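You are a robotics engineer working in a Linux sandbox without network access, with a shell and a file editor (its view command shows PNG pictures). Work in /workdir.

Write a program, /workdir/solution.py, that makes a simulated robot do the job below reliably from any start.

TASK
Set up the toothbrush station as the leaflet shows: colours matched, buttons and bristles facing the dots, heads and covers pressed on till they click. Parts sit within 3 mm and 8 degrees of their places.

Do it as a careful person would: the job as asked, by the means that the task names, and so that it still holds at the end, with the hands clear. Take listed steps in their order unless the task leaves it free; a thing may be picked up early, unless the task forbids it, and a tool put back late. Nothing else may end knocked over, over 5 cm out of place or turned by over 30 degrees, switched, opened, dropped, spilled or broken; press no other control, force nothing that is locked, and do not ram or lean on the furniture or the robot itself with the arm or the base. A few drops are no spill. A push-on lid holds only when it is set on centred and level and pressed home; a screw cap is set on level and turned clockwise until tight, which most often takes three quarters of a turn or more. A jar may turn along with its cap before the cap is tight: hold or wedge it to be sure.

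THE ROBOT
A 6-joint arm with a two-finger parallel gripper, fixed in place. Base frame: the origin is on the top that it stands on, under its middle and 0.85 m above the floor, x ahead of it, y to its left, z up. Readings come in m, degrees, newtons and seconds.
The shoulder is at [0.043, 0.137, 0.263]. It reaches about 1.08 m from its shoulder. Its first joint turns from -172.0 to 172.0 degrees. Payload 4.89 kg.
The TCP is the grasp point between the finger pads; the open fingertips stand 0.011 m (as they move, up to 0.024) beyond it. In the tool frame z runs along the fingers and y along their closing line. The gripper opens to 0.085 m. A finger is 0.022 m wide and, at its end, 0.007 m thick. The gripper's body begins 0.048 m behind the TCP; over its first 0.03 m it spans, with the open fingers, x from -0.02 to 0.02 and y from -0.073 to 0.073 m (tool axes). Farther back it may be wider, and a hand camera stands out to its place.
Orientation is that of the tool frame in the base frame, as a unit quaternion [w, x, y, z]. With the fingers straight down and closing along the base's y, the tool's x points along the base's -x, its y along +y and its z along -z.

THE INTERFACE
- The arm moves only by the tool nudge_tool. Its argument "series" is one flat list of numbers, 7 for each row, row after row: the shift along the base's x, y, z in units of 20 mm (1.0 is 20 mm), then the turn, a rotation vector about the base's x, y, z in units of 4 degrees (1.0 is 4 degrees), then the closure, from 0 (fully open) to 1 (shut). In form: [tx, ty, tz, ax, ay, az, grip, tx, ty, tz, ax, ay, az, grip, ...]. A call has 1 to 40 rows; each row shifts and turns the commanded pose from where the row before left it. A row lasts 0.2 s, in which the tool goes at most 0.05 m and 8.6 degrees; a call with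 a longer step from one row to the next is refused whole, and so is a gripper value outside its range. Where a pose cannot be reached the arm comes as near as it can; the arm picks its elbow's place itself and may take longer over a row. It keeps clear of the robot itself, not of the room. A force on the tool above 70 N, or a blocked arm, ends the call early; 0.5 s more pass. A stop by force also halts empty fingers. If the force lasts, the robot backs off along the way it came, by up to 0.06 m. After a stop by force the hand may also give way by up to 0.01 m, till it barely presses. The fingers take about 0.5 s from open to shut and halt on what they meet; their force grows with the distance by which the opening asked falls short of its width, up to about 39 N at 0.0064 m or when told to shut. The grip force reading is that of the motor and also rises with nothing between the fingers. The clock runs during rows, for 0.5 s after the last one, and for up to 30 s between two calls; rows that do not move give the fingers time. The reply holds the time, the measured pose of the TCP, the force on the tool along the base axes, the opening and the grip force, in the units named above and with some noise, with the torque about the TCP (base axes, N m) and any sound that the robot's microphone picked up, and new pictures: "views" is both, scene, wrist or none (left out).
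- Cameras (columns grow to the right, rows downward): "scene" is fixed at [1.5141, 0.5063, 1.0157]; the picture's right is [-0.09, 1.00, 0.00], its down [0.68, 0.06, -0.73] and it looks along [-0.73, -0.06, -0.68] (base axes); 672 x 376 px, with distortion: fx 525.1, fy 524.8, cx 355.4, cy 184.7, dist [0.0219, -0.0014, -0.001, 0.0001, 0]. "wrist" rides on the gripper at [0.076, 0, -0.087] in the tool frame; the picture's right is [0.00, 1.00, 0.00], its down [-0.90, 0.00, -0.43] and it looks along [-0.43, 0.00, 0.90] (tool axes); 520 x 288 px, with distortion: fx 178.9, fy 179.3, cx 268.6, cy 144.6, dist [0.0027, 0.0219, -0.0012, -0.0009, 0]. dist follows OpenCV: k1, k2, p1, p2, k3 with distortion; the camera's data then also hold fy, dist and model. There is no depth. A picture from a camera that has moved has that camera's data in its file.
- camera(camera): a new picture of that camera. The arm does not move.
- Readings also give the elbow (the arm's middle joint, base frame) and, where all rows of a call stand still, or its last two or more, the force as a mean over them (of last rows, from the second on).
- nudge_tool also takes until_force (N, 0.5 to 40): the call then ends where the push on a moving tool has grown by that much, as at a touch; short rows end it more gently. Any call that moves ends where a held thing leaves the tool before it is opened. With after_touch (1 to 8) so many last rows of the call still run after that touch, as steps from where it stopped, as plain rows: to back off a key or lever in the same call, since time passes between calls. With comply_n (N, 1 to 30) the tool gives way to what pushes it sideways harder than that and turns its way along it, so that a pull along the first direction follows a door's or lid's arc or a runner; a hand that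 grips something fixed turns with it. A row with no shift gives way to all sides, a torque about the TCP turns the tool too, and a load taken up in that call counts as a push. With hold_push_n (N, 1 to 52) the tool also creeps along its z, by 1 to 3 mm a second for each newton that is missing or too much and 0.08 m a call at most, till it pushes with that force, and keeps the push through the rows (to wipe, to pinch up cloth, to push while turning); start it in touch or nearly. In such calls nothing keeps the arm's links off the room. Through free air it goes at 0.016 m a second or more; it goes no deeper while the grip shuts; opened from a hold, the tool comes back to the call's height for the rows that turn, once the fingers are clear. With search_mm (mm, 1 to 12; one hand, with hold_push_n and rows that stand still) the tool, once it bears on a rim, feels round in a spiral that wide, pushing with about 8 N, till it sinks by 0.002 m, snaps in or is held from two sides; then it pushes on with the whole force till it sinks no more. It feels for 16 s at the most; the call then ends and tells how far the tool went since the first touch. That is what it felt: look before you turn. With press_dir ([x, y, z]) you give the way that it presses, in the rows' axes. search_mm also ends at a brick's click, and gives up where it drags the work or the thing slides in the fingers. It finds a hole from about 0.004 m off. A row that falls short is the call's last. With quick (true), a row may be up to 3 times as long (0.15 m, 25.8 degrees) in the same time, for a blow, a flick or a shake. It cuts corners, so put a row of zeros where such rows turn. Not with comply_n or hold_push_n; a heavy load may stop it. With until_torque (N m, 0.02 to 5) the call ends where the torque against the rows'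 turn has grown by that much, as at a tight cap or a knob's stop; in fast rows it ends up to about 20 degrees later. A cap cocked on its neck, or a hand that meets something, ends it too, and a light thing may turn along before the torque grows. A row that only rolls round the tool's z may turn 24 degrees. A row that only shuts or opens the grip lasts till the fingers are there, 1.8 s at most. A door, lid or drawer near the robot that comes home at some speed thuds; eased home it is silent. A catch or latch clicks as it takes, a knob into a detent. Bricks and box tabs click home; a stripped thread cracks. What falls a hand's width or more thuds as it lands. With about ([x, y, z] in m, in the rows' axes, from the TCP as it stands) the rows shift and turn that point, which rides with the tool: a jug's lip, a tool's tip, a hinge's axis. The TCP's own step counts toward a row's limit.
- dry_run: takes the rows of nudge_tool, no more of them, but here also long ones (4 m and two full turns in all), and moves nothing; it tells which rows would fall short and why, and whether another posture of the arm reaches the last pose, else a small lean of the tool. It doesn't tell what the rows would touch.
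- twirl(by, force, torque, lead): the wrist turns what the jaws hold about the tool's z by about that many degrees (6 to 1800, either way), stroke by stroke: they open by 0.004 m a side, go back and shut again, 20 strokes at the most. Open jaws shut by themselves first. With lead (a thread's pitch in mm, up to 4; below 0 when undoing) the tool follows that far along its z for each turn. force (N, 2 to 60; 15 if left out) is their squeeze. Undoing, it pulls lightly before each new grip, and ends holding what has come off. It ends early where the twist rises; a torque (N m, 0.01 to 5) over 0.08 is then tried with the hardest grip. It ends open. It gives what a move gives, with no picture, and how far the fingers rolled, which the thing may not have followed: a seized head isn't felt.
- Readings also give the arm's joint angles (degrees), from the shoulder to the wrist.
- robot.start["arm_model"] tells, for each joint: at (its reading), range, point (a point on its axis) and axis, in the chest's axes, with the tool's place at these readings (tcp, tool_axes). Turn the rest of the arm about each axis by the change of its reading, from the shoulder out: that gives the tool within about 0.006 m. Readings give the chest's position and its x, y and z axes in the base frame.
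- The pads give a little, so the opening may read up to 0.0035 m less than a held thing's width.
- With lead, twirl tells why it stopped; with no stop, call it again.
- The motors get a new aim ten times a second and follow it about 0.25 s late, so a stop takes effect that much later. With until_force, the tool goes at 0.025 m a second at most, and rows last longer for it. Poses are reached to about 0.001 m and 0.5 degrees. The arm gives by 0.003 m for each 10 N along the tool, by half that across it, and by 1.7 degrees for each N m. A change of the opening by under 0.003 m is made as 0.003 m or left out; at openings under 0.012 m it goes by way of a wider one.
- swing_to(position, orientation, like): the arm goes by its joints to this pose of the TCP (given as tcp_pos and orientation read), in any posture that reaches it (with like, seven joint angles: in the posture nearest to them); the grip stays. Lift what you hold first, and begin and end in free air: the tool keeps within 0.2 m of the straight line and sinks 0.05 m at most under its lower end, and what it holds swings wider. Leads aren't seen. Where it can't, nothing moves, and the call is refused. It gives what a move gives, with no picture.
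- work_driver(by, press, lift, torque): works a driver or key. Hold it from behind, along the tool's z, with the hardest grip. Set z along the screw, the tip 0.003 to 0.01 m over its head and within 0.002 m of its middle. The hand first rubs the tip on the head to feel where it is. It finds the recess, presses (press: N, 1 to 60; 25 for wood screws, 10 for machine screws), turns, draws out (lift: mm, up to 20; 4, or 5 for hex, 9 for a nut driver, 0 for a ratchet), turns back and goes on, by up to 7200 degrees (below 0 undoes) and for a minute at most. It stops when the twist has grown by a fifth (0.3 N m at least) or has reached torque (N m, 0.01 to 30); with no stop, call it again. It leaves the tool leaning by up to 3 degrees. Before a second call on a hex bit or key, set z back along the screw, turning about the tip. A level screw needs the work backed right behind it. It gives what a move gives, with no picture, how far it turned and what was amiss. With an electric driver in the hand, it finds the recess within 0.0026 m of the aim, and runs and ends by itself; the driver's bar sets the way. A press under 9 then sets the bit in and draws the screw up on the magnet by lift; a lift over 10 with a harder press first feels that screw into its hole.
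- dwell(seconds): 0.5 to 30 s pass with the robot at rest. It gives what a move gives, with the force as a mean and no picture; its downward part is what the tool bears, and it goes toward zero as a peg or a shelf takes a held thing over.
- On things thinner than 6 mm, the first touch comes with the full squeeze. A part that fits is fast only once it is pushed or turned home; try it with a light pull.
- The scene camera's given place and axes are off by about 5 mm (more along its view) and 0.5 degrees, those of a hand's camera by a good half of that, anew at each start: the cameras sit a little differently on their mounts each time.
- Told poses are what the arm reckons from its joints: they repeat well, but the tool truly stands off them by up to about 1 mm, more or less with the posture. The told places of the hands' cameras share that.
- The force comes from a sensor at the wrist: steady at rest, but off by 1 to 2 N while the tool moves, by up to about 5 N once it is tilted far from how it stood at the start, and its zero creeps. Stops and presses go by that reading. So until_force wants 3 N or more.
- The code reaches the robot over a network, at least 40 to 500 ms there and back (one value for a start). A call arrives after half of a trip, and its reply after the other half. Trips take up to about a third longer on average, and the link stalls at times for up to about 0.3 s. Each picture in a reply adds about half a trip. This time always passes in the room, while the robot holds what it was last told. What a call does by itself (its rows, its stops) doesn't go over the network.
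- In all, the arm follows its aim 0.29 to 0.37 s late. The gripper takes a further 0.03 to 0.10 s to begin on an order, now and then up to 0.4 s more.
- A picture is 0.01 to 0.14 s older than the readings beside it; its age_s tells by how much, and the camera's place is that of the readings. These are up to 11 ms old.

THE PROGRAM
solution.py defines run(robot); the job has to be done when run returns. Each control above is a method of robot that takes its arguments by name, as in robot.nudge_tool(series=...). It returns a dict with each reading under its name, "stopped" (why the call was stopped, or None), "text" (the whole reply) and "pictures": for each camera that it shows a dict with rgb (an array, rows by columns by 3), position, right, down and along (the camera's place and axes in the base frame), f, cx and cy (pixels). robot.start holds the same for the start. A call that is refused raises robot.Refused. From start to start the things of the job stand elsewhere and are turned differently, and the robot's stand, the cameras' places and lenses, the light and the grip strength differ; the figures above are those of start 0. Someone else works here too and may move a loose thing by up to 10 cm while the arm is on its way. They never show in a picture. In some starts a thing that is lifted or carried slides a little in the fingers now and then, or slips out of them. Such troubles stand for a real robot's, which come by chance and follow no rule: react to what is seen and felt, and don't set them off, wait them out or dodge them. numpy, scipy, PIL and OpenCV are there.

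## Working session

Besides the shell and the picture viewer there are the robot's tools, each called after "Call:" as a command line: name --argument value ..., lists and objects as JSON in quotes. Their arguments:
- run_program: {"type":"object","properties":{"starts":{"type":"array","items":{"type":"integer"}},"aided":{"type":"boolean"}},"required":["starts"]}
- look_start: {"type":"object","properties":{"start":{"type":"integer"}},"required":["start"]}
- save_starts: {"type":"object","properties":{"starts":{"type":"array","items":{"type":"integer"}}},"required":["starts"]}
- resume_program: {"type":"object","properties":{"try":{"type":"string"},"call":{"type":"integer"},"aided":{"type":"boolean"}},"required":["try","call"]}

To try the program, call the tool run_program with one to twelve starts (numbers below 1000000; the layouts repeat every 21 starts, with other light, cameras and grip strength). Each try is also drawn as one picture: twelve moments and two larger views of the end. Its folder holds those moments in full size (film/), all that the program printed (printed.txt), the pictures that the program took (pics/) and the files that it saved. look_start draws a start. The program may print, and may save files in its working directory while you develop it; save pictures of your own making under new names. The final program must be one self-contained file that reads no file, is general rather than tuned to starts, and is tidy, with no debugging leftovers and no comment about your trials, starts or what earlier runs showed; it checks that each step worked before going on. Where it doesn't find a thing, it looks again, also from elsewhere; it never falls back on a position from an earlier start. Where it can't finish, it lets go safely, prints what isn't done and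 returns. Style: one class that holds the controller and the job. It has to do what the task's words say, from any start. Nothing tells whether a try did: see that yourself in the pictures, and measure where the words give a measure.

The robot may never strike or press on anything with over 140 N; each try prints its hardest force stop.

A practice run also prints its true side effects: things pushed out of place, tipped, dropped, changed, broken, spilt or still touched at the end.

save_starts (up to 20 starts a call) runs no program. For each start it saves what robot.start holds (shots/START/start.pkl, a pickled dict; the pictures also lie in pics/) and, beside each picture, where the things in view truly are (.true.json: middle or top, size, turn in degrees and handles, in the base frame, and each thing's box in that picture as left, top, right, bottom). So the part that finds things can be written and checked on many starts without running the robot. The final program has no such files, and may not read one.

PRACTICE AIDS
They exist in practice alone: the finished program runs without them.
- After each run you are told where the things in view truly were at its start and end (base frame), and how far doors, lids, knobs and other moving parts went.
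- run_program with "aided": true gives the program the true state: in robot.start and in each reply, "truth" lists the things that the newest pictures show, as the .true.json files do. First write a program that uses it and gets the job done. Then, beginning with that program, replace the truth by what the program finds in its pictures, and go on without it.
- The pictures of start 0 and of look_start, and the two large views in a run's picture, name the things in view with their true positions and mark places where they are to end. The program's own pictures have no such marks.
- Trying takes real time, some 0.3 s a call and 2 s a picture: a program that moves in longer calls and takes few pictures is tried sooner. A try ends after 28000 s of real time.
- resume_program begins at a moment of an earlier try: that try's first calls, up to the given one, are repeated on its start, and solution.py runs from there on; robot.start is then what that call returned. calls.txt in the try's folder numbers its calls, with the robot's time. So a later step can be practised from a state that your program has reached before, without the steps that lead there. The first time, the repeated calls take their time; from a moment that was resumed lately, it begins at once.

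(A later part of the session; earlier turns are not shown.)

View /workdir/runs/030_start192/film.png

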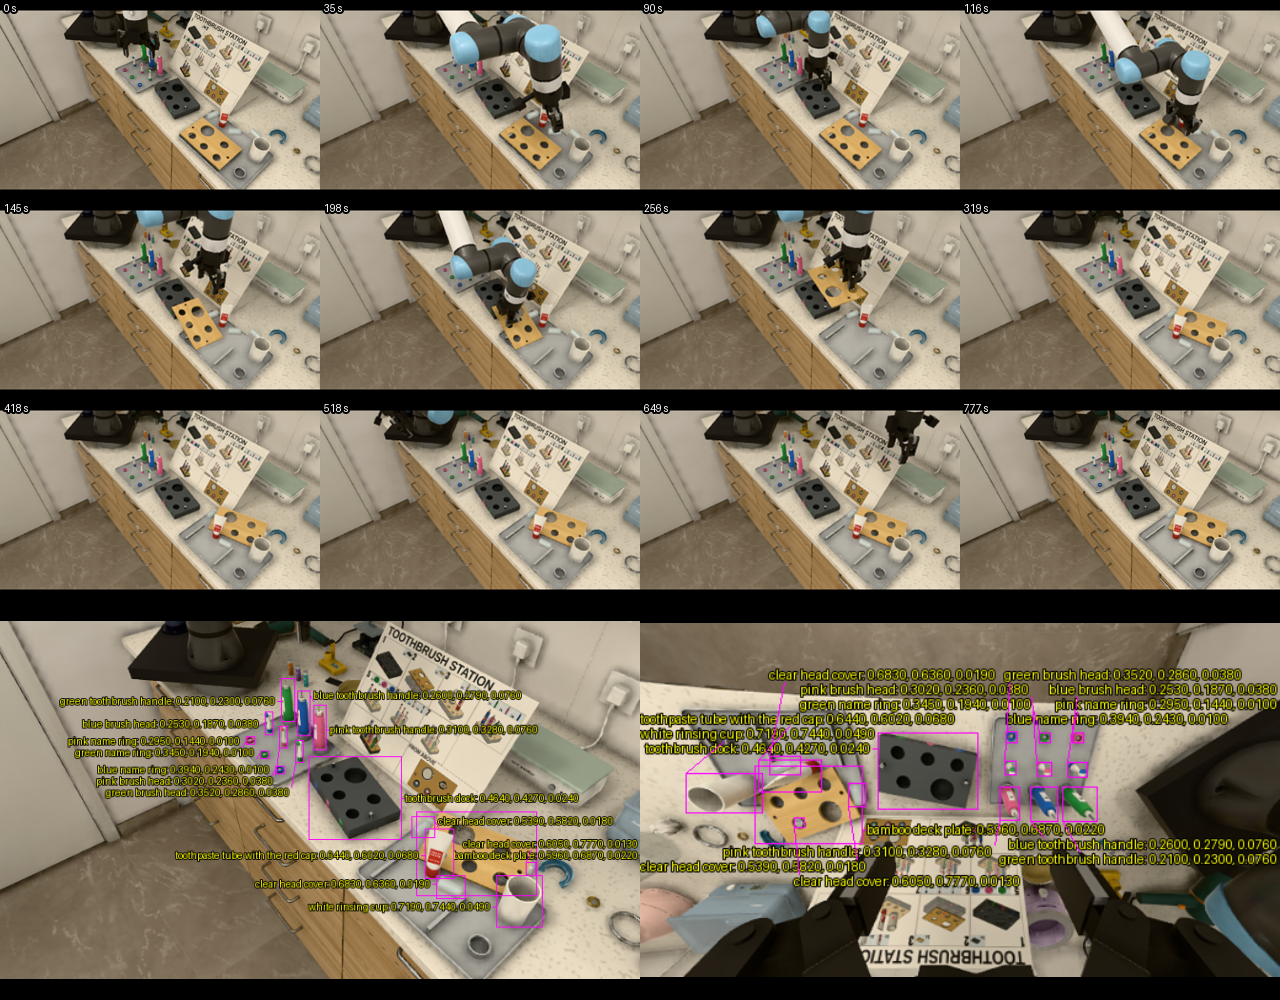

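```bash
cd /workdir; awk '{printf "%s:%s:%s ", $1,$2,substr($4,1,3)}' runs/030_start192/calls.txt | fold -w 200 | head -16; echo; ls runs/030_start192/film; cat src/40_hands.py
```

```text
1:2.0:nud 2:7.6:nud 3:8.0:cam 4:11.8:nud 5:12.2:cam 6:17.9:nud 7:18.3:cam 8:22.3:nud 9:22.6:cam 10:28.1:nud 11:28.4:cam 12:35.5:nud 13:35.8:cam 14:69.8:nud 15:70.2:cam 16:74.8:nud 17:75.2:cam 18:79.2:
nud 19:79.6:cam 20:84.3:nud 21:84.7:cam 22:89.5:nud 23:89.9:cam 24:94.5:nud 25:94.9:cam 26:99.3:nud 27:99.7:cam 28:104.4:nud 29:104.8:cam 30:107.0:nud 31:116.2:nud 32:117.5:nud 33:117.9:cam 34:120.6:n
ud 35:122.8:nud 36:125.6:nud 37:127.8:nud 38:129.9:nud 39:132.3:nud 40:132.7:cam 41:135.5:nud 42:137.3:nud 43:140.3:nud 44:143.4:nud 45:145.1:nud 46:147.3:nud 47:147.7:cam 48:150.8:nud 49:151.2:cam 50
:156.4:nud 51:156.8:cam 52:162.8:nud 53:163.2:cam 54:173.2:nud 55:173.6:cam 56:177.8:nud 57:178.2:cam 58:180.7:nud 59:188.1:nud 60:188.4:cam 61:191.3:nud 62:193.5:nud 63:196.5:nud 64:198.1:nud 65:200.
2:nud 66:202.6:nud 67:203.0:cam 68:207.5:nud 69:207.9:cam 70:211.9:nud 71:212.3:cam 72:214.9:nud 73:218.7:nud 74:219.1:cam 75:222.9:nud 76:223.3:cam 77:226.9:nud 78:227.3:cam 79:234.4:nud 80:234.8:cam
 81:241.0:nud 82:241.4:cam 83:245.0:nud 84:245.4:cam 85:247.8:nud 86:251.4:nud 87:251.8:cam 88:255.8:nud 89:256.2:cam 90:261.6:nud 91:262.0:cam 92:269.1:nud 93:269.4:cam 94:276.4:nud 95:276.7:cam 96:2
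79.7:nud 97:281.5:nud 98:284.5:nud 99:286.1:nud 100:289.1:nud 101:289.5:cam 102:295.3:nud 103:295.7:cam 104:300.7:nud 105:301.1:cam 106:305.3:nud 107:305.7:cam 108:318.9:nud 109:319.3:cam 110:323.1:nu
d 111:323.5:cam 112:327.3:nud 113:327.7:cam 114:332.3:nud 115:332.7:cam 116:344.2:nud 117:344.6:cam 118:347.8:nud 119:348.2:cam 120:353.0:nud 121:353.4:cam 122:359.4:nud 123:359.8:cam 124:368.4:nud 12
5:371.4:nud 126:374.6:nud 127:378.2:nud 128:378.6:cam 129:383.2:nud 130:383.6:cam 131:387.4:nud 132:387.8:cam 133:391.4:nud 134:391.8:cam 135:399.6:nud 136:399.9:cam 137:403.5:nud 138:403.9:cam 139:40
9.1:nud 140:409.5:cam 141:417.5:nud 142:417.9:cam 143:427.7:nud 144:428.1:cam 145:432.1:nud 146:432.5:cam 147:436.5:nud 148:436.9:cam 149:440.1:nud 150:440.5:cam 151:448.5:nud 152:451.5:nud 153:454.1:
nud 154:454.5:cam 155:458.1:nud 156:458.5:cam 157:462.9:nud 158:463.3:cam 159:469.3:nud 160:469.7:cam 161:477.4:nud 162:477.8:cam 163:481.4:nud 164:481.8:cam 165:487.8:nud 166:488.2:cam 167:492.6:nud 
168:493.0:cam 169:502.5:nud 170:502.9:cam 171:506.3:nud 172:506.7:cam 173:511.5:nud 174:511.9:cam 175:517.9:nud 176:518.3:cam 177:526.5:nud 178:529.5:nud 179:532.7:nud 180:536.3:nud 181:536.7:cam 182:
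542.1:nud 183:542.5:cam 184:548.9:nud 185:549.3:cam 186:552.9:nud 187:553.2:cam 188:560.5:nud 189:560.9:cam 190:565.7:nud 191:566.1:cam 192:571.5:nud 193:571.9:cam 194:580.3:nud 195:580.7:cam 196:590.
2:nud 197:590.6:cam 198:594.6:nud 199:595.0:cam 200:598.6:nud 201:599.0:cam 202:602.4:nud 203:602.8:cam 204:609.7:nud 205:612.7:nud 206:615.3:nud 207:615.7:cam 208:619.3:nud 209:619.7:cam 210:624.1:nu
d 211:624.5:cam 212:630.5:nud 213:630.9:cam 214:638.4:nud 215:638.8:cam 216:642.4:nud 217:642.8:cam 218:648.8:nud 219:649.2:cam 220:653.6:nud 221:654.0:cam 222:663.5:nud 223:663.9:cam 224:667.3:nud 22
5:667.7:cam 226:672.5:nud 227:672.9:cam 228:678.7:nud 229:679.1:cam 230:685.7:nud 231:688.7:nud 232:691.9:nud 233:695.5:nud 234:695.9:cam 235:701.3:nud 236:701.7:cam 237:708.1:nud 238:708.5:cam 239:71

00_0s.png
01_35s.png
02_90s.png
03_116s.png
04_145s.png
05_198s.png
06_256s.png
07_319s.png
08_418s.png
09_518s.png
10_649s.png
11_777s.png

    # ------------------------------------------------------------ planning a hold

    def grasps(self, name, T):
        """Ways to hold a part that stands or lies so: the tool's pose in the part's frame, and what goes with it."""
        kind, found = self.kind(name), []
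        plays = PLAYS if self.tilt(T) > 30 or self.round else PLAYS[:1]

        def add(point, width, R, depth, cost, style):
            found.extend(SimpleNamespace(
                pose=self.pose(point + R[:, 2] * (depth - self.tip(width)), R), width=width, opening=width + play,
                depth=depth, cost=cost + 550 * (0.0095 - depth) + 400 * (PLAYS[0] - play), pitch=180 - self.tilt(R),
                style=(point[2], depth, play, *style)) for play in plays if T[2, :3] @ R[:, 2] < -0.25)

        if kind == "plate":
            for (left, right), side in product((("cup", "tube"), ("blue handle", "pink handle")), (90, -90)):
                (a, y, ra), (b, _, rb) = WELLS[left], WELLS[right]
                add(np.array([(a + ra + b - rb) / 2, y, 0.006]), b - rb - a - ra, self.hand(side), 0.0055,
                    left != "cup", (left, side))
            return found
        lying, depths = 30 < self.tilt(T) < 150, (0.0095, 0.005, 0.001, -0.003)
        spare = [(height, width, (), ()) for height, width in SPARE_GRIPS[kind] if lying]
        for height, width, turns, pitches in GRIPS[kind] + spare:
            extra = 0 if turns else 3
            if lying:
                turns = self.bearing(T[2, :3]) + np.add.outer([0, 180], [0, 15, -15, 30, -30]).ravel()
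            if self.tilt(T) > 30:
                pitches = (28, 36, 45, 55, 65, 90, 115, 125, 135, 144, 152)
            for turn, pitch, flip in product(turns, pitches, (False, True)):
                R = self.hand(turn, pitch, flip)
                cost = extra + 8 * abs(T[2, :3] @ R[:, 1]) + (pitch / 30 if pitch <= 20 else 2 + abs(pitch - 45) / 30)
                if kind == "head" and not lying:
                    cost += 8 * np.sin(np.radians(2 * turn)) ** 2  # bristles held on the slant bear on a knuckle
                for depth in depths[:3 if pitch == 90 else 4] if pitch > 20 else depths[:1] * (pitch > 0 or not flip):
                    add(np.array([0, 0, height]), round(np.linalg.norm(R[:, 1] * width), 3), R, depth, cost, (pitch, flip))
        if lying and kind == "cover":
            for side, lean, flip, depth in product((90, -90), (0, 20, 35, 45, 55, 62), (False, True), depths):
                R = T[:3, :3].T @ self.hand(self.bearing(T[:3, 2]) + side, lean, flip)
                add(np.array([0, 0, 0.0235]), 0.047, R, depth, 6, (side, lean, flip))
        return found

    def rate(self, name, tools, grasps, skip=()):
        """What it costs to hold a part at tool poses, the open hand passing upward or back along the fingers."""
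        steps, skip = (0.025, 0.06), (*skip, *(("plate", "dock") if name == "plate" else ()))
        q = self.solve(np.array([tools] + [self.moved(tools, d * UP) for d in steps]
                                + [tools @ self.pose([0, 0, -d]) for d in steps]))
        gaps = [(grasp.width, grasp.opening) for grasp in grasps]
        cost = np.full((2, len(grasps)), np.inf)
        for width, opening in set(gaps):
            these = (np.array(gaps) == (width, opening)).all(1) & (np.ptp(q[:3, :, 5], axis=0) < 60)
            if these.any():
                room = self.clearance(q[:, these].reshape(-1, 6), opening, skip).reshape(5, these.sum(), -1)
                shut = self.clearance(q[:2, these].reshape(-1, 6), width - 0.002, (name, *skip)).reshape(2, these.sum(), -1)
                room = np.minimum([room[:3].min(0), room[[0, 3, 4]].min(0)], shut.min(0))
                least = room.min(2)
                tight = np.sqrt(np.exp(-np.maximum(room, 0) / 0.005).sum(2)) + 2500 * np.clip(0.001 - least, 0, None)
                elbow, roll = q[0, these, 2], np.abs(q[0, these, 5])
                strain = np.maximum(35 - elbow, 0) / 20 + roll / 200 + np.maximum(roll - 160, 0) / 6
                cost[:, these] = np.where(least > -0.0025, 2 * tight + strain, np.inf)
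        throat = np.array([(x, 0, z, 1) for x in (-0.008, 0.008) for z in np.arange(0.015, -0.05, -0.01)])
        between = (tools @ throat.T)[:, :3].transpose(0, 2, 1)
        room = self.distance(between, (name, "dock", "rack", "tray", *self.done))
        cost[:, (room < np.minimum(between[..., 2], 0.004)).any(1)] = np.inf
        for tool in self.tried:
            cost += 3 * np.clip(1 - np.linalg.norm((tools - tool)[:, :3] * [1, 1, 1, 25], axis=(1, 2)), 0, 1)
        return cost

    def way_out(self, name, tool):
        """The direction in which the open hand best leaves a part, and comes to it."""
        upward, backward = self.rate(name, tool[None], [self.grasp])[:, 0]
        return UP if upward < backward else -tool[:3, 2]

    def plan(self, name, T, ends, free_turn=True):
        """Grasps with the part's end pose, best first. ends(grasp) lists the poses in which a grasp may leave it."""
        grasps = [grasp for grasp in self.grasps(name, T) if len(ends(grasp))]
        if not grasps:
            return []
        costs = self.rate(name, T @ np.array([g.pose for g in grasps]), grasps).min(0) + [g.cost for g in grasps]
        options, styles = [], set()
        for k in np.argsort(costs)[:np.isfinite(costs).sum()]:
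            if not (free_turn and grasps[k].style in styles):
                styles.add(grasps[k].style)
                options += [(costs[k] + np.linalg.norm((end - T)[:3, :3]) / 5, grasps[k], end) for end in ends(grasps[k])]
        if not options:
            return []
        costs, grasps, ends = zip(*options)
        tools = np.array([end @ g.pose for g, end in zip(grasps, ends)])
        costs = costs + self.rate(name, tools, grasps, (name,)).min(0)
        return [(grasps[k], ends[k]) for k in np.argsort(costs)[:np.isfinite(costs).sum()]]

    def turned(self, T):
        """A pose with every turn about its own axis."""
        return T @ np.array([self.upright([0, 0, 0], turn) for turn in ANY_TURN])

    def plan_fitting(self, name, any_turn):
        kind, seat = self.kind(name), self.seat(name)
        seats = self.turned(seat) if any_turn else [seat]
        return self.plan(name, self.poses[name], lambda grasp: seats if grasp.pitch < SEATS[kind][4] + 1 else [], any_turn)

    def plan_standing(self, name, T, spot):
        """Stand a part that is posed so on a spot."""
        stands, before = self.turned(self.pose(spot)), self.poses[name]
        self.poses[name] = T
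        options = self.plan(name, T, lambda grasp: stands if grasp.pitch < 70 else [])
        self.poses[name] = before
        return options

    def plan_laying(self, name, spot):
        """Lay a part down with its top toward the arm, from where it is easily stood up."""
        T, kind = self.poses[name], self.kind(name)

        def ends(grasp):
            closing = T[:3, :3] @ grasp.pose[:3, 1]
            R = T[:3, :3] if self.tilt(T) < 150 else self.spin(closing, 90) @ T[:3, :3]
            if (R @ grasp.pose[:3, 2])[2] > 0:
                R = self.spin(closing, 180) @ R
            turns = self.bearing(-spot) - self.bearing(R[:, 2]) + np.arange(-30, 106, 15)
            return [self.pose(spot + BULK[kind][-1][2] * UP, self.spin(UP, turn) @ R)
                    @ self.pose([0, 0, -BULK[kind][-1][1] / 2]) for turn in turns]

        return self.plan(name, T, ends)

    def free_spots(self, name):
        """Places on the worktop or a tray, in easy reach, with most room round them."""
        u, v = np.meshgrid(np.arange(-0.26, 0.3, 0.01), np.arange(-0.19, -0.035, 0.01))
        spots = self.apply(self.bench, np.c_[u.ravel(), v.ravel(), 0 * u.ravel()])
        spots[:, 2] = self.floor(spots)
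        height = np.array([0.03, 0.06, 0.1])
        room = (self.distance(spots + height[:, None, None] * UP, (name,)) / np.sqrt(height[:, None] / 0.1)).min(0)
        around = np.concatenate([r * self.turned(np.eye(4))[::2, :3, 0] for r in (0.008, 0.015, 0.022, 0.029)])
        flat = (self.distance(spots + 0.004 * UP + around[:, None], (name,)) > 0.003).all(0)
        room = np.where(flat & (spots[:, 2] < 0.01), room - 0.05 * np.abs(np.hypot(*spots[:, :2].T) - 0.8), -1)
        chosen = []
        while len(chosen) < 4 and room.max() > 0:
            chosen.append(spots[room.argmax()])
            room[np.linalg.norm(spots - chosen[-1], axis=1) < 0.05] = -1
        return chosen

    def floor(self, points):
        """Height of the worktop, a tray or the station's deck under points."""
        height = np.zeros(np.shape(points)[:-1])
        for name in ("rack", "tray", "dock", "plate"):
            if name in self.poses and (name != "plate" or name in self.done):
                T, (_, top, *half) = self.poses[name], BULK[name][0]
                height[(np.abs(self.apply(np.linalg.inv(T), points)[..., :2]) < half).all(-1)] = T[2, 3] + top
        return height

    def carrier(self, name):
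        kind = SEATS[self.kind(name)][0]
        if kind == "dock":
            return kind
        return (COLOURS[COVERS.index(name)] if name in COVERS else name.split()[0]) + " " + kind

    def seat(self, name):
        """The pose in which a part belongs. A head's turn is midway between its handle's and the dock's."""
        x, y, _ = WELLS.get(name, (0, 0, 0))
        T, dock = self.poses[self.carrier(name)], self.poses["dock"]
        return T @ self.upright([x, y, SEATS[self.kind(name)][1]], self.wrap(self.heading(dock) - self.heading(T)) / 2)

    # ------------------------------------------------------------ taking and setting down

    def approach(self, name, grasp):
        """Bring the open hand near a part, ready for a grasp."""
        self.grasp, goal = grasp, self.poses[name] @ grasp.pose
        grasp.out = self.way_out(name, goal)
        self.tried.append(goal)
        self.reshape(grasp.opening)
        if not self.travel(self.moved(goal, 0.06 * grasp.out), rest=4):
            raise Setback("no clear way to the " + name)

    def seize(self, name, T):
        """Go the last stretch to a part and shut the fingers on it."""
        grasp, goal = self.grasp, T @ self.grasp.pose
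        self.settle(self.moved(goal, 0.035 * grasp.out), grasp.out)
        if self.glide(goal, 0.005, rest=2, until_force=6) and self.differs(self.tool, goal, (grasp.depth + 0.003) / 2, 2):
            raise Setback("the hand met something on its way to the " + name)
        self.grip(name)
        if not -(0.02 if name == "tube" else 0.007) < self.gap - grasp.width < 0.007 or self.gap < 0.003:
            raise Setback("the " + name + " is not in the hand")

    def take(self, name, grasp, views):
        """Pick a part up, after a last look at it from just above."""
        planned = self.poses[name]
        self.approach(name, grasp)
        last = [self.snap()]
        seen = not self.gone(name, last) and self.examine(name, views + last)
        T = self.carried(planned, self.poses[name], name)
        if not seen or self.differs(planned, T, 0.005, 10):
            raise Setback("the " + name + " is no longer where it was")
        self.seize(name, T)
        self.held, self.in_hand = name, np.linalg.inv(self.tool) @ T
        self.in_hand[1, 3] = np.linalg.inv(grasp.pose)[1, 3]
        grasp.gap, grasp.source = self.gap, T
        self.sounds.clear()
        if self.shift(0.03 * UP, 0.005) or self.shift(0.025 * UP, 0.01, rest=4):
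            raise Setback("the " + name + " did not come up")
        self.check_load()

    def grip(self, name):
        """Shut the fingers; on the soft tube only until they hold it."""
        if name != "tube":
            return self.set_gap(0)
        for gap in np.arange(self.gap - 0.0064, 0, -0.0032):
            self.set_gap(gap)
            if self.reading["finger_force"] > 11.5:
                break

    def holding(self):
        return self.gap > self.grasp.gap - 0.005 and self.reading["finger_force"] > 5

    def check_load(self):
        """See that the part is still in the hand, and how the plate or the soft tube sits there now. Gives the picture."""
        name, view = self.held, self.snap()
        if not self.holding():
            raise Setback("the " + name + " slipped out")
        if name in SHIFTING:
            leeway, reach = SHIFTING[name]
            fit = self.refine(name, self.tool @ self.in_hand, [view], leeway, self.tool[:3, :3], reach)
            self.trace("load", name, fit, view)
            if fit.share > 0.35:
                self.in_hand = np.linalg.inv(self.tool) @ fit.pose
        return view

    def carried(self, before, after, name):
        """A newly measured pose, turned about its own axis like the earlier one if the part is round."""
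        if self.kind(name) not in ROUND:
            return after
        return after @ self.pose(rotation=self.spin(UP, self.heading(np.linalg.inv(after) @ before)))

    def tool_for(self, T):
        """The tool pose that brings the held part to a pose."""
        return T @ np.linalg.inv(self.in_hand)

    def rise_over(self, T):
        """How far the held part stands above a pose."""
        return (self.tool @ self.in_hand)[2, 3] - T[2, 3]

    def hover(self, T, height):
        """Carry the held part to a height above a pose and check it there. Gives the picture."""
        if not self.travel(self.moved(self.tool_for(T), height * UP), rest=4):
            raise Setback("no clear way for the " + self.held)
        return self.check_load()

    def lower(self, T, height):
        """Lower the held part from a height onto a pose until it touches; gives how far above the pose that was."""
        early = self.settle(self.moved(self.tool_for(T), height * UP), until_force=6)
        return self.rise_over(T) if early else self.touch(T)

    def touch(self, T):
        touched = self.glide(self.moved(self.tool_for(T), -0.012 * UP), 0.004, until_force=4)
        if not self.holding():
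            raise Setback("the " + self.held + " slipped out")
        return self.rise_over(T) if touched else -np.inf

    def feel_in(self, T, lead, caught):
        """Lower the held part into a seat, trying beside it while it lands on the rim; True once it is caught."""
        rise = self.lower(T, lead + 0.004)
        for offset in FEELERS:
            self.trace("touch", self.held, rise)
            if rise < caught:
                break
            self.shift(0.0035 * UP)
            self.glide(self.moved(self.tool_for(T), offset + (rise + 0.0035) * UP), rest=2)
            rise = self.touch(self.moved(T, offset))
        return -np.inf < rise < caught

    def press(self, name, T):
        """Press the held part straight down onto a seat, harder until it clicks, then ease off; True if it is home."""
        for force in PRESSED[self.kind(name)]:
            self.follow([self.aim] * 10, hold_push_n=force, press_dir=[0, 0, -1])
            self.trace("push", name, force)
            clicked = any("snap" in sound or "click" in sound for sound in self.sounds)
            if clicked:
                break
        self.follow([self.aim] * 10, hold_push_n=2, press_dir=[0, 0, -1])
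        self.trace("push", name, 2)
        if clicked or self.holding() and self.rise_over(T) < HEAD_TRAVEL / 2:
            self.clicked.add(name)
        return name in self.clicked

    def insert(self, name, turn):
        """Bring the held part onto its seat, turned so on it, press it on if it is one that clicks, and let go."""
        kind = self.kind(name)
        carrier, _, lead, caught, _ = SEATS[kind]
        for attempt in range(3):
            if attempt or name == "plate":
                self.recheck(name)
            view = self.hover(self.seat(name) @ turn, lead + 0.02)
            if name != "plate" and self.gone("plate", [view]):
                continue
            if name != "plate" and carrier == "dock":
                self.examine("plate", [view])
            end = self.seat(name) @ turn
            if self.feel_in(end, lead, caught) and (kind not in PRESSED or self.press(name, end)):
                return self.release(end)
            self.draw((lead + 0.02 + SAG - self.rise_over(end)) * UP)
        self.tried.append(self.tool_for(self.seat(name) @ turn))
        self.faith[name] = -0.1
        raise Setback("the " + name + " does not go into its place")

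    def twist(self, name, degrees):
        """Turn the tube, or a finished brush by its cover, in its well."""
        if name in COVERS:
            self.poses[name] = self.seat(name)
        T = self.poses[name]
        end = T @ self.upright([0, 0, 0], degrees)
        for grasp, _ in self.plan(name, T, lambda grasp: [end] if grasp.pitch <= SEATS[self.kind(name)][4] else [], False):
            if np.ptp(self.solve(np.array([T, end]) @ grasp.pose)[:, 5]) < 60:
                self.approach(name, grasp)
                self.seize(name, T)
                self.follow(self.segment(self.aim, end @ grasp.pose, 0.005, 2) + [end @ grasp.pose] * 2)
                return self.let_go(name)
        raise Setback("the hand can't get at the " + name)

    def set_down(self, T):
        self.hover(T, 0.04)
        self.lower(T, 0.015)
        self.release(T)

    def park(self):
        """Set the held part down at a free spot, or else where it came from."""
        name, ends = self.held, [self.grasp.source]
        if name != "plate" and self.grasp.pitch < 70:
            ends = [end for spot in self.free_spots(name) for end in self.turned(self.pose(spot))] + ends
        costs = self.rate(name, self.tool_for(np.array(ends)), [self.grasp] * len(ends)).min(0)
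        costs[-1] = min(costs[-1] + 10, 1e6)
        self.set_down(ends[np.argmin(costs)])

    def release(self, T):
        """Let go of the held part over a pose."""
        name, self.held = self.held, None
        here = self.tool @ self.in_hand
        self.poses[name] = self.moved(T, (here[:3, 3] - T[:3, 3]) * [1, 1, 0])
        self.let_go(name)

    def let_go(self, name):
        """Open the fingers a little and draw them back."""
        self.set_gap(self.grasp.opening)
        out = self.way_out(name, self.tool)
        self.draw(0.02 * out)
        self.shift(0.04 * out, 0.012)

    def trace(self, *what):
        pass
```

```bash
cd /workdir; python - <<'EOF'
import cv2,numpy as np
ims=[]
for n in (33,40,47,55,57,60,67,69,71,82,84,95):
    im=cv2.imread(f'runs/030_start192/pics/{n:03d}_wrist.png'); cv2.putText(im,str(n),(5,22),0,.8,(0,0,255),2); ims.append(im)
cv2.imwrite('tmp/a.png',np.vstack([np.hstack(ims[i:i+3]) for i in range(0,12,3)]))
EOF
sed -n 1,400p src/10_arm.py
```

```text
    # ------------------------------------------------------------------ geometry

    @staticmethod
    def unit(v):
        v = np.asarray(v, float)
        return v / np.maximum(np.linalg.norm(v, axis=-1, keepdims=True), 1e-12)

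    @staticmethod
    def pose(position=(0, 0, 0), rotation=np.eye(3)):
        """A 4x4 pose from a position and a rotation matrix."""
        T = np.eye(4)
        T[:3, :3], T[:3, 3] = rotation, position
        return T

    @staticmethod
    def spin(axis, degrees):
        return Rotation.from_rotvec(np.asarray(axis, float) * np.radians(degrees)).as_matrix()

    @staticmethod
    def moved(T, shift):
        T = T.copy()
        T[..., :3, 3] += shift
        return T

    @staticmethod
    def apply(T, points):
        return np.asarray(points, float) @ T[:3, :3].T + T[:3, 3]

    @staticmethod
    def heading(T):
        return np.degrees(np.arctan2(T[1, 0], T[0, 0]))

    @staticmethod
    def bearing(v):
        return np.degrees(np.arctan2(v[1], v[0]))

    @staticmethod
    def tilt(T):
        return np.degrees(np.arccos(np.clip(T[2, 2], -1, 1)))

    @staticmethod
    def wrap(degrees):
        return (degrees + 180) % 360 - 180

    def upright(self, position, heading=0.0):
        return self.pose(position, self.spin(UP, heading))

    def hand(self, azimuth, lean=0.0, flip=False):
        """Tool rotation: fingers leaning toward the azimuth, camera behind them unless flipped."""
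        R = self.spin(UP, azimuth) @ self.spin([0, 1, 0], 180 - lean)
        return R @ self.spin(UP, 180) if flip else R

    @staticmethod
    def tip(gap):
        """How far the fingertips stand beyond the TCP at an opening."""
        return np.sqrt(0.0572 ** 2 - (gap / 2 - 0.0055) ** 2) - 0.0326

    # ---------------------------------------------------------------- kinematics

    def read_arm(self):
        model = self.robot.start["arm_model"]
        point, axis = np.array(model["point"]), np.array(model["axis"])
        across = lambda v: np.linalg.norm(v - axis[1] * (v @ axis[1]))
        self.hub = point[0] + np.round(self.robot.start["chest position"], 3)
        self.upper, self.fore = across(point[3] - point[1]), across(point[4] - point[3])
        self.side = (point[5] - point[0]) @ axis[1]
        self.neck = abs((point[6] - point[5]) @ axis[5])
        self.shank = (np.array(model["tcp"]) - point[5]) @ axis[6]
        self.limits = np.delete(np.array(model["range"]), 2, axis=0) + [3, -3]
        self.limits[[1, 2, 4]] = (-26, 120), (12, 158.3), (22, 135)
        self.fixtures["stand"] = [(self.pose(middle), np.array(half), is_round) for middle, half, is_round in STAND]

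    def solve(self, T):
        """Joint angles (elbow up) of a stack of tool poses; NaN where out of range or folded up too far."""
        z = T[..., :3, 2]
        wrist = T[..., :3, 3] - self.shank * z - self.hub
        with np.errstate(invalid="ignore"):
            pan = np.arctan2(wrist[..., 1], wrist[..., 0]) - np.arcsin(
                self.side / np.hypot(wrist[..., 0], wrist[..., 1]))
            out = np.stack([np.cos(pan), np.sin(pan), 0 * pan], -1)
            left = np.cross(UP, out)
            neck = self.unit(np.cross(z, left))
            end = wrist - self.neck * neck
            r, h = (end * out).sum(-1), end[..., 2]
            elbow = np.arccos((r * r + h * h - self.upper ** 2 - self.fore ** 2) / (2 * self.upper * self.fore))
            lift = np.arctan2(r, h) - np.arctan2(self.fore * np.sin(elbow), self.upper + self.fore * np.cos(elbow))
            pitch = np.arctan2(-neck[..., 2], (neck * out).sum(-1))
            roll = np.arctan2((T[..., :3, 1] * neck).sum(-1), -(T[..., :3, 0] * neck).sum(-1))
            q = np.degrees(np.stack([pan, lift, elbow, lift + elbow - pitch,
                                     np.arccos((z * left).sum(-1)), roll], -1))
            q[~((q >= self.limits[:, 0]) & (q <= self.limits[:, 1])).all(-1) | (q[..., 1] + q[..., 2] > FOLD)] = np.nan
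        return q

    def forward(self, q):
        """Tool poses of a stack of joint angles, and the balls that fill the arm's links."""
        pan, lift, elbow, bend, yaw, roll = np.radians(q).T[..., None]
        out = np.hstack([np.cos(pan), np.sin(pan), 0 * pan])
        left = np.cross(UP, out)
        ray = lambda angle: np.sin(angle) * out + np.cos(angle) * UP
        joint = self.hub + self.upper * ray(lift)
        end = joint + self.fore * ray(lift + elbow)
        neck = ray(lift + elbow - bend + np.pi / 2)
        z = np.cos(yaw) * left + np.sin(yaw) * np.cross(left, neck)
        x = -np.cos(roll) * neck - np.sin(roll) * np.cross(z, neck)
        wrist = end + self.side * left + self.neck * neck
        T = np.tile(np.eye(4), (len(q), 1, 1))
        T[:, :3] = np.stack([x, np.cross(z, x), z, wrist + self.shank * z], -1)
        links = [(self.hub + self.side * left, joint + self.side * left, 0.06, 8),
                 (joint + self.side * left, joint, 0.065, 3), (joint, end, 0.047, 10),
                 (end - 0.025 * left, end + 0.05 * left, 0.058, 3), (end + 0.09 * left, end + self.side * left, 0.044, 2),
                 (end + self.side * left - 0.025 * neck, wrist, 0.044, 4)]
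        balls = [np.linspace(a, b, n, axis=1) for a, b, _, n in links]
        return T, np.concatenate(balls, 1), np.concatenate([[r] * n for _, _, r, n in links])

    # ----------------------------------------------------------------- clearance

    def hand_balls(self, gap):
        """Balls (x, y, z, radius in the tool frame) that fill the gripper and its camera."""
        y, z = gap / 2, self.tip(gap)
        hinge = np.array([0, y + 0.024, z - 0.051, 0.012])
        crank = np.array([0, 0.056 + 0.07 * gap, -0.066 - 0.26 * gap, 0.012])
        finger = [[x, y + 0.0035, z - d, 0.0037] for x in (-0.0078, 0, 0.0078) for d in (0.0035, 0.012, 0.021, 0.03)]
        finger += [[0, y + 0.0075, z - d, 0.0068] for d in (0.012, 0.022, 0.032)]
        finger += [[x, y + 0.011, z - 0.046, 0.0115] for x in (-0.007, 0.007)]
        finger += [[x, y / 2 + 0.011, z / 2 - 0.06, 0.0105] for x in (-0.01, 0.01)]
        finger += list(np.linspace(hinge, crank, 4)) + [[0, 0.012, -0.072, 0.024], [0, 0.03, -0.088, 0.02]]
        body = [[0, 0, -d, 0.042] for d in (0.115, 0.145, 0.175, 0.205, 0.235, 0.265)]
        body += [[0.083, 0, -0.102, 0.026], [0.05, 0, -0.115, 0.016], [-0.043, 0, -0.105, 0.028]]
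        return np.vstack([finger, np.array(finger) * [1, -1, 1, 1], body])

    def solids(self, skip=()):
        """What the hand must miss: (pose, half sizes, is round) of the fixtures and of the known parts."""
        found = [solid for name, group in self.fixtures.items() if name not in skip for solid in group]
        for name, T in self.poses.items():
            if name not in skip and name != self.held and name not in self.lost:
                found += [(T @ self.pose([*(at or (0, 0)), (low + high) / 2]), np.array([x, y or x, (high - low) / 2]), not y)
                          for low, high, x, y, *at in BULK[self.kind(name)]]
        return found

    def distance(self, points, skip=()):
        """Distance from points to the nearest solid or the worktop."""
        flat = points.reshape(-1, 3)
        x, y, z = flat.T.copy()
        best = z.copy()
        for T, half, is_round in self.solids(skip):
            reach = np.abs(T[:3, :3]) @ half + 0.11
            near = np.flatnonzero((np.abs(x - T[0, 3]) < reach[0]) & (np.abs(y - T[1, 3]) < reach[1])
                                  & (z < T[2, 3] + reach[2]))
            if not len(near):
                continue
            d = np.abs(T[:3, :3].T @ (flat[near] - T[:3, 3]).T)
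            d = np.array([np.hypot(d[0], d[1]), d[2]]) - half[1:, None] if is_round else d - half[:, None]
            outside = np.sqrt((np.maximum(d, 0) ** 2).sum(0))
            best[near] = np.minimum(best[near], outside + np.minimum(d.max(0), 0))
        return best.reshape(points.shape[:-1])

    def clearance(self, q, gap, skip=(), load=None):
        """Free space round each ball of the hand, a load and the arm, at each set of joint angles."""
        balls = self.hand_balls(gap) if load is None else np.vstack([self.hand_balls(gap), load])
        good = ~np.isnan(q).any(1)
        T, links, radii = self.forward(q[good])
        points = np.einsum("nij,kj->nki", T[:, :3, :3], balls[:, :3]) + T[:, None, :3, 3]
        free = np.full((len(q), len(balls) + len(radii)), -1.0)
        free[good] = self.distance(np.concatenate([points, links], 1), skip) - np.r_[balls[:, 3], radii + 0.008]
        shoulder = np.linalg.norm(points - links[:, :1], axis=2) - balls[:, 3] - 0.08
        free[good, :len(balls)] = np.minimum(free[good, :len(balls)], shoulder)
        return free

    def load(self):
        """Balls that fill the held part, and the room it would take if it slid down, in the tool frame."""
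        if self.held is None:
            return None
        balls = []
        for low, high, x, y in BULK[self.kind(self.held)]:
            r = max(min(x, y or x, (high - low) / 2), 0.006)
            span = lambda a, b: np.linspace(a + r, b - r, max(1, int(np.ceil((b - a) / (1.6 * r)))))
            places = [(i, j) for i in span(-x, x) for j in span(-y, y)] if y else [(0, 0)]
            balls += [[i, j, k, r if y else x] for i, j in places for k in span(low, high)]
        balls = np.c_[self.apply(self.in_hand, np.array(balls)[:, :3]), np.array(balls)[:, 3]]
        return balls if self.held == "plate" else np.vstack([balls, balls - SAG * np.r_[self.tool[2, :3], 0]])

    # -------------------------------------------------------------------- motion

    def note(self, reply):
        self.reading = reply
        w, x, y, z = reply["orientation"]
        self.tool = self.pose(reply["tcp_pos"], Rotation.from_quat([x, y, z, w]).as_matrix())
        self.gap = reply["finger_gap"]
        self.sounds += [line for line in reply["text"].splitlines() if line.startswith("heard")]
        return reply

    def follow(self, path, **options):
        """Command a list of tool poses, one row each; returns why the arm stopped early, or None."""
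        path = [T for a, b in zip([self.aim] + path, path) for T in self.segment(a, b, 0.045, 8.2)]
        for first in range(0, len(path), 40):
            rows = []
            for T in path[first:first + 40]:
                turn = Rotation.from_matrix(T[:3, :3] @ self.aim[:3, :3].T).as_rotvec(degrees=True)
                rows += [*((T[:3, 3] - self.aim[:3, 3]) / 0.02), *(turn / 4), self.closure]
                self.aim = T
            reply = self.note(self.robot.nudge_tool(series=[round(float(v), 5) for v in rows], **options))
            stopped = reply["stopped"] or ("out of reach" if "out of reach" in reply["text"] else None)
            if stopped or "hold_push_n" in options:
                self.aim = self.pose(self.tool[:3, 3], self.aim[:3, :3] if self.angle_to(self.aim) < 2 else self.tool[:3, :3])
                return stopped
        return None

    def angle_to(self, T):
        return Rotation.from_matrix(T[:3, :3] @ self.tool[:3, :3].T).magnitude() * 180 / np.pi

    def segment(self, start, goal, step, degrees=6):
        """Poses along a straight line, at most a step apart."""
        turn = Rotation.from_matrix(goal[:3, :3] @ start[:3, :3].T).as_rotvec()
        shift = goal[:3, 3] - start[:3, 3]
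        n = max(1, int(np.ceil(max(np.linalg.norm(shift) / step, np.degrees(np.linalg.norm(turn)) / degrees) - 1e-6)))
        return [self.pose(start[:3, 3] + shift * k / n, Rotation.from_rotvec(turn * k / n).as_matrix() @ start[:3, :3])
                for k in range(1, n + 1)]

    def glide(self, goal, step=0.015, rest=0, **options):
        """Go straight to a pose and rest there for some rows."""
        return self.follow(self.segment(self.aim, goal, step) + [goal] * rest, **options)

    def shift(self, by, step=0.015, rest=0, **options):
        return self.glide(self.moved(self.aim, by), step, rest, **options)

    def draw(self, by, **options):
        """Move gently off a contact."""
        self.shift(by, 0.005, rest=2, **options)
        self.take_aim()

    def take_aim(self):
        """Take up the aim anew where the hand rests; False if something pushes it aside there."""
        free = np.linalg.norm(self.reading["ft_force"]) < 12
        if free:
            self.aim = self.tool
        return free

    def settle(self, goal, out=UP, **options):
        """Come to rest exactly on a nearby pose: the arm follows a short last step best. Gives why it stopped early."""
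        for _ in range(2):
            stopped = self.follow(self.segment(self.aim, self.moved(goal, 0.005 * out), 0.01) + [goal] * 5, **options)
            self.aim = self.tool
            if stopped or np.linalg.norm(self.tool[:3, 3] - goal[:3, 3]) < 0.0005 and self.angle_to(goal) < 0.5:
                return stopped
        return None

    def set_gap(self, gap):
        self.closure = float(np.clip(1 - gap / 0.085, 0, 1))
        self.follow([self.aim] * 2)

    def joints(self):
        return np.delete(np.array(self.reading["joint angles"], float), 2)

    def sweep(self, a, b, step=0.03, degrees=7.5):
        """Joint angles from a to b, so close that the tool makes at most a step, or half a step down, between them."""
        T = self.forward(np.linspace(a, b, 13))[0]
        turns = Rotation.from_matrix(T[1:, :3, :3] @ T[:-1, :3, :3].transpose(0, 2, 1)).magnitude()
        shifts = np.diff(T[:, :3, 3], axis=0)
        pace = max(np.linalg.norm(shifts, axis=1).max() / step, -2.2 * shifts[:, 2].min() / step,
                   np.degrees(turns.max()) / degrees, np.abs(b - a).max() / 12 / 9)
        return np.linspace(a, b, int(np.ceil(12 * pace)) + 1)

    def route(self, goal):
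        """Joint angles of the corners of a clear way to a tool pose, or None."""
        here, there, load = self.joints(), self.solve(goal[None])[0], self.load()
        if np.isnan(there).any():
            return None
        room = lambda q: self.clearance(q, self.gap, load=load)
        ends = room(np.array([here, there]))
        ends = np.maximum(np.minimum(ends, 0.007), ends.min(1, keepdims=True))

        def clear(a, b):
            q = self.sweep(a, b, 0.012, 4)
            tool = self.forward(q)[0][:, :3, 3]
            need = 0.018
            for T, start in zip((self.tool, goal), ends):
                need = np.minimum(need, start - 0.002 + 0.15 * np.linalg.norm(tool - T[:3, 3], axis=1, keepdims=True))
            return (room(q) >= need).all()

        def escapes(q, T):
            inward = self.unit((self.hub - T[:3, 3]) * [1, 1, 0])
            front = -self.bench[:3, 1]
            shifts = [UP * h + side for h in (0.03, 0.07, 0.12, 0.18, 0.25)
                      for side in (0, inward * h * 0.4, inward * h * 0.9, front * h * 0.5)]
            ways = self.solve(np.array([self.moved(T, s) for s in shifts + [-T[:3, 2] * d for d in (0.05, 0.12)]]))
            return [q] + [w for w in ways if not np.isnan(w).any() and abs(w[5] - q[5]) < 60 and clear(q, w)]

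        if clear(here, there):
            return [here, there]
        ways = [[here, a, b, there] for a, b in product(escapes(here, self.tool), escapes(there, goal))]
        corners = self.forward(np.concatenate(ways))[0][:, :3, 3].reshape(-1, 4, 3)
        shortest = np.argsort(np.linalg.norm(np.diff(corners, axis=1), axis=2).sum(1))[:150]
        return next((ways[k] for k in shortest if clear(*ways[k][1:3])), None) or self.detour(here, there, clear)

    def detour(self, here, there, clear):
        """A winding way between two sets of joint angles, found by growing a tree of clear steps from each."""
        chance, trees = np.random.default_rng(len(self.tried)), ([[here]], [[there]])
        low, high = np.clip([np.minimum(here, there) - 45, np.maximum(here, there) + 45], *self.limits.T)
        nearest = lambda tree, q: min(tree, key=lambda way: np.linalg.norm((way[-1] - q) * [4, 4, 3, 2, 2, 1]))
        for k in range(1200):
            tree, other, target = trees[k % 2], trees[1 - k % 2], chance.uniform(low, high)
            way = nearest(tree, target)
            step = way[-1] + (target - way[-1]) * chance.choice([0.05, 0.15, 0.4])
            if step[1] + step[2] < FOLD and clear(way[-1], step):
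                tree.append(way + [step])
                rest = nearest(other, step)
                if clear(step, rest[-1]):
                    left, way = (tree[-1] + rest[::-1])[::-1 if k % 2 else 1], [here]
                    while len(left) > 1:
                        left = left[next((i for i in range(len(left) - 1, 1, -1) if clear(left[0], left[i])), 1):]
                        way.append(left[0])
                    return way
        return None

    def travel(self, goal, rest=2):
        """Go to a tool pose by a clear way, feeling for obstacles after a setback; False if there is no such way."""
        way = self.route(goal)
        if way is None:
            return False
        path = []
        for a, b in zip(way, way[1:]):
            if np.abs(b - a).max() > 0.01:
                leg = list(self.forward(self.sweep(a, b))[0][1:])
                path += leg + leg[-1:]
        stopped = self.follow(path[:-1] + [goal] * (1 + rest), **({"until_force": 12} if self.wary else {}))
        if not stopped and np.linalg.norm(self.tool[:3, 3] - goal[:3, 3]) > 0.003:
            self.trace("ADRIFT", (self.tool - goal)[:3, 3] * 1000)
            stopped = self.glide(goal, rest=rest, until_force=8) if self.take_aim() else "the hand met something"
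        if stopped:
            raise Setback("the arm was stopped on its way: " + stopped)
        return True

    def retreat(self, gaps, height=0.0):
        """Draw the hand up or back, if need be, to above a height where it has room at all these openings."""
        here = self.aim
        inward = self.unit((self.hub - here[:3, 3]) * [1, 1, 0])
        outs = self.unit([UP, -here[:3, 2], UP + inward, UP - 0.6 * self.bench[:3, 1]])
        ways = np.array([here] + [self.moved(here, d * out)
                                  for d in (0.02, 0.04, 0.07, 0.11, 0.16, 0.22, 0.3) for out in outs])
        room = np.min([self.clearance(self.solve(ways), gap, load=self.load()).min(1) for gap in gaps], 0)
        return any(k == 0 or self.travel(ways[k]) for k in np.flatnonzero((room > 0.01) & (ways[:, 2, 3] > height)))

    def reshape(self, gap):
        """Set the empty hand's opening where the fingers have room for that."""
        if abs(gap - self.gap) > 0.002:
            if not self.retreat(np.linspace(self.gap, gap, 4)):
                raise Setback("the fingers have no room to move")
            self.set_gap(gap)[ WARN:0@0.007] global loadsave.cpp:275 findDecoder imread_('runs/030_start192/pics/033_wrist.png'): can't open/read file: check file path/integrity
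[ WARN:0@0.007] global loadsave.cpp:275 findDecoder imread_('runs/030_start192/pics/040_wrist.png'): can't open/read file: check file path/integrity
[ WARN:0@0.007] global loadsave.cpp:275 findDecoder imread_('runs/030_start192/pics/047_wrist.png'): can't open/read file: check file path/integrity
[ WARN:0@0.007] global loadsave.cpp:275 findDecoder imread_('runs/030_start192/pics/055_wrist.png'): can't open/read file: check file path/integrity
[ WARN:0@0.007] global loadsave.cpp:275 findDecoder imread_('runs/030_start192/pics/057_wrist.png'): can't open/read file: check file path/integrity
[ WARN:0@0.007] global loadsave.cpp:275 findDecoder imread_('runs/030_start192/pics/060_wrist.png'): can't open/read file: check file path/integrity
[ WARN:0@0.007] global loadsave.cpp:275 findDecoder imread_('runs/030_start192/pics/067_wrist.png'): can't open/read file: check file path/integrity
[ WARN:0@0.007] global loadsave.cpp:275 findDecoder imread_('runs/030_start192/pics/069_wrist.png'): can't open/read file: check file path/integrity
[ WARN:0@0.007] global loadsave.cpp:275 findDecoder imread_('runs/030_start192/pics/071_wrist.png'): can't open/read file: check file path/integrity
[ WARN:0@0.007] global loadsave.cpp:275 findDecoder imread_('runs/030_start192/pics/082_wrist.png'): can't open/read file: check file path/integrity
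[ WARN:0@0.007] global loadsave.cpp:275 findDecoder imread_('runs/030_start192/pics/084_wrist.png'): can't open/read file: check file path/integrity
Traceback (most recent call last):
  File "<stdin>", line 5, in <module>
ValueError: all the input arrays must have same number of dimensions, but the array at index 0 has 1 dimension(s) and the array at index 2 has 3 dimension(s)
```

View /workdir/tmp/a.png

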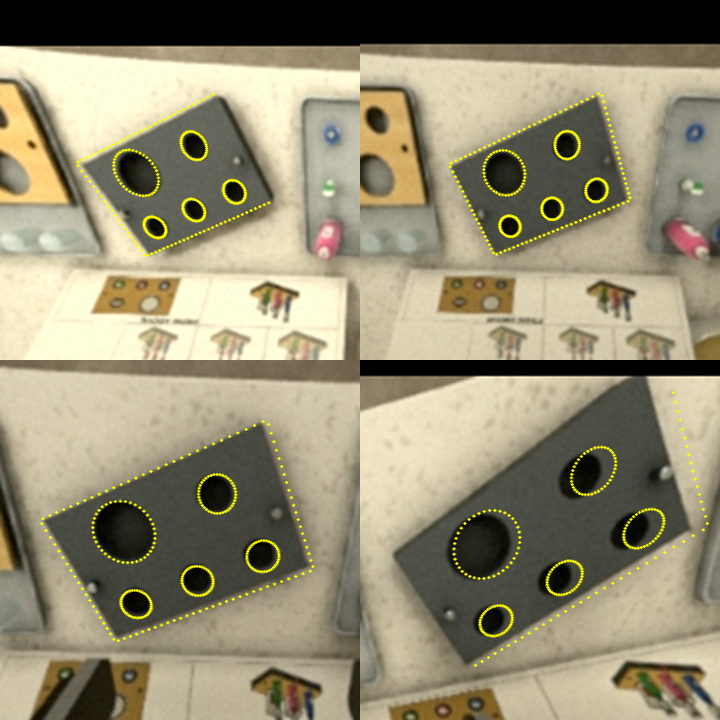

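```bash
cd /workdir; ls runs/030_start192/pics | grep wrist.png | cut -c1-3 | tr '\n' ' '; cat > dev/sheet.py <<'EOF'
import cv2,numpy as np,sys,glob
d=sys.argv[1]; calls=[int(l.split()[0]) for l in open(d+'/calls.txt') if l.split()[-1]=='camera']
pics=sorted((f for f in glob.glob(d+'/pics/*_wrist.png') if '/000_' not in f),key=lambda f:int(f.split('/')[-1].split('_')[0]))
of=dict(zip(calls,pics)); ims=[]
for n in map(int,sys.argv[2:]):
    im=cv2.imread(of[n]); cv2.putText(im,str(n),(5,22),0,.8,(0,0,255),2); ims.append(im)
while len(ims)%3: ims.append(ims[0]*0)
cv2.imwrite('/workdir/tmp/a.png',np.vstack([np.hstack(ims[i:i+3]) for i in range(0,len(ims),3)])); print(len(calls),len(pics))
EOF
python dev/sheet.py runs/030_start192 33 40 47 55 57 60 67 69 71 82 84 95
```

```text
000 004 006 009 011 014 017 020 022 025 028 031 034 036 039 045 054 063 065 068 070 073 075 079 087 089 092 095 097 100 102 105 107 110 113 115 117 120 127 129 132 134 137 139 141 143 146 148 150 152 158 160 162 165 167 169 171 174 176 178 180 183 187 189 191 194 196 198 201 203 205 207 209 212 217 219 222 224 226 228 230 233 235 237 239 241 246 248 250 252 254 256 259 261 263 265 267 269 275 277 279 281 283 286 288 290 292 294 296 298 109 109
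```

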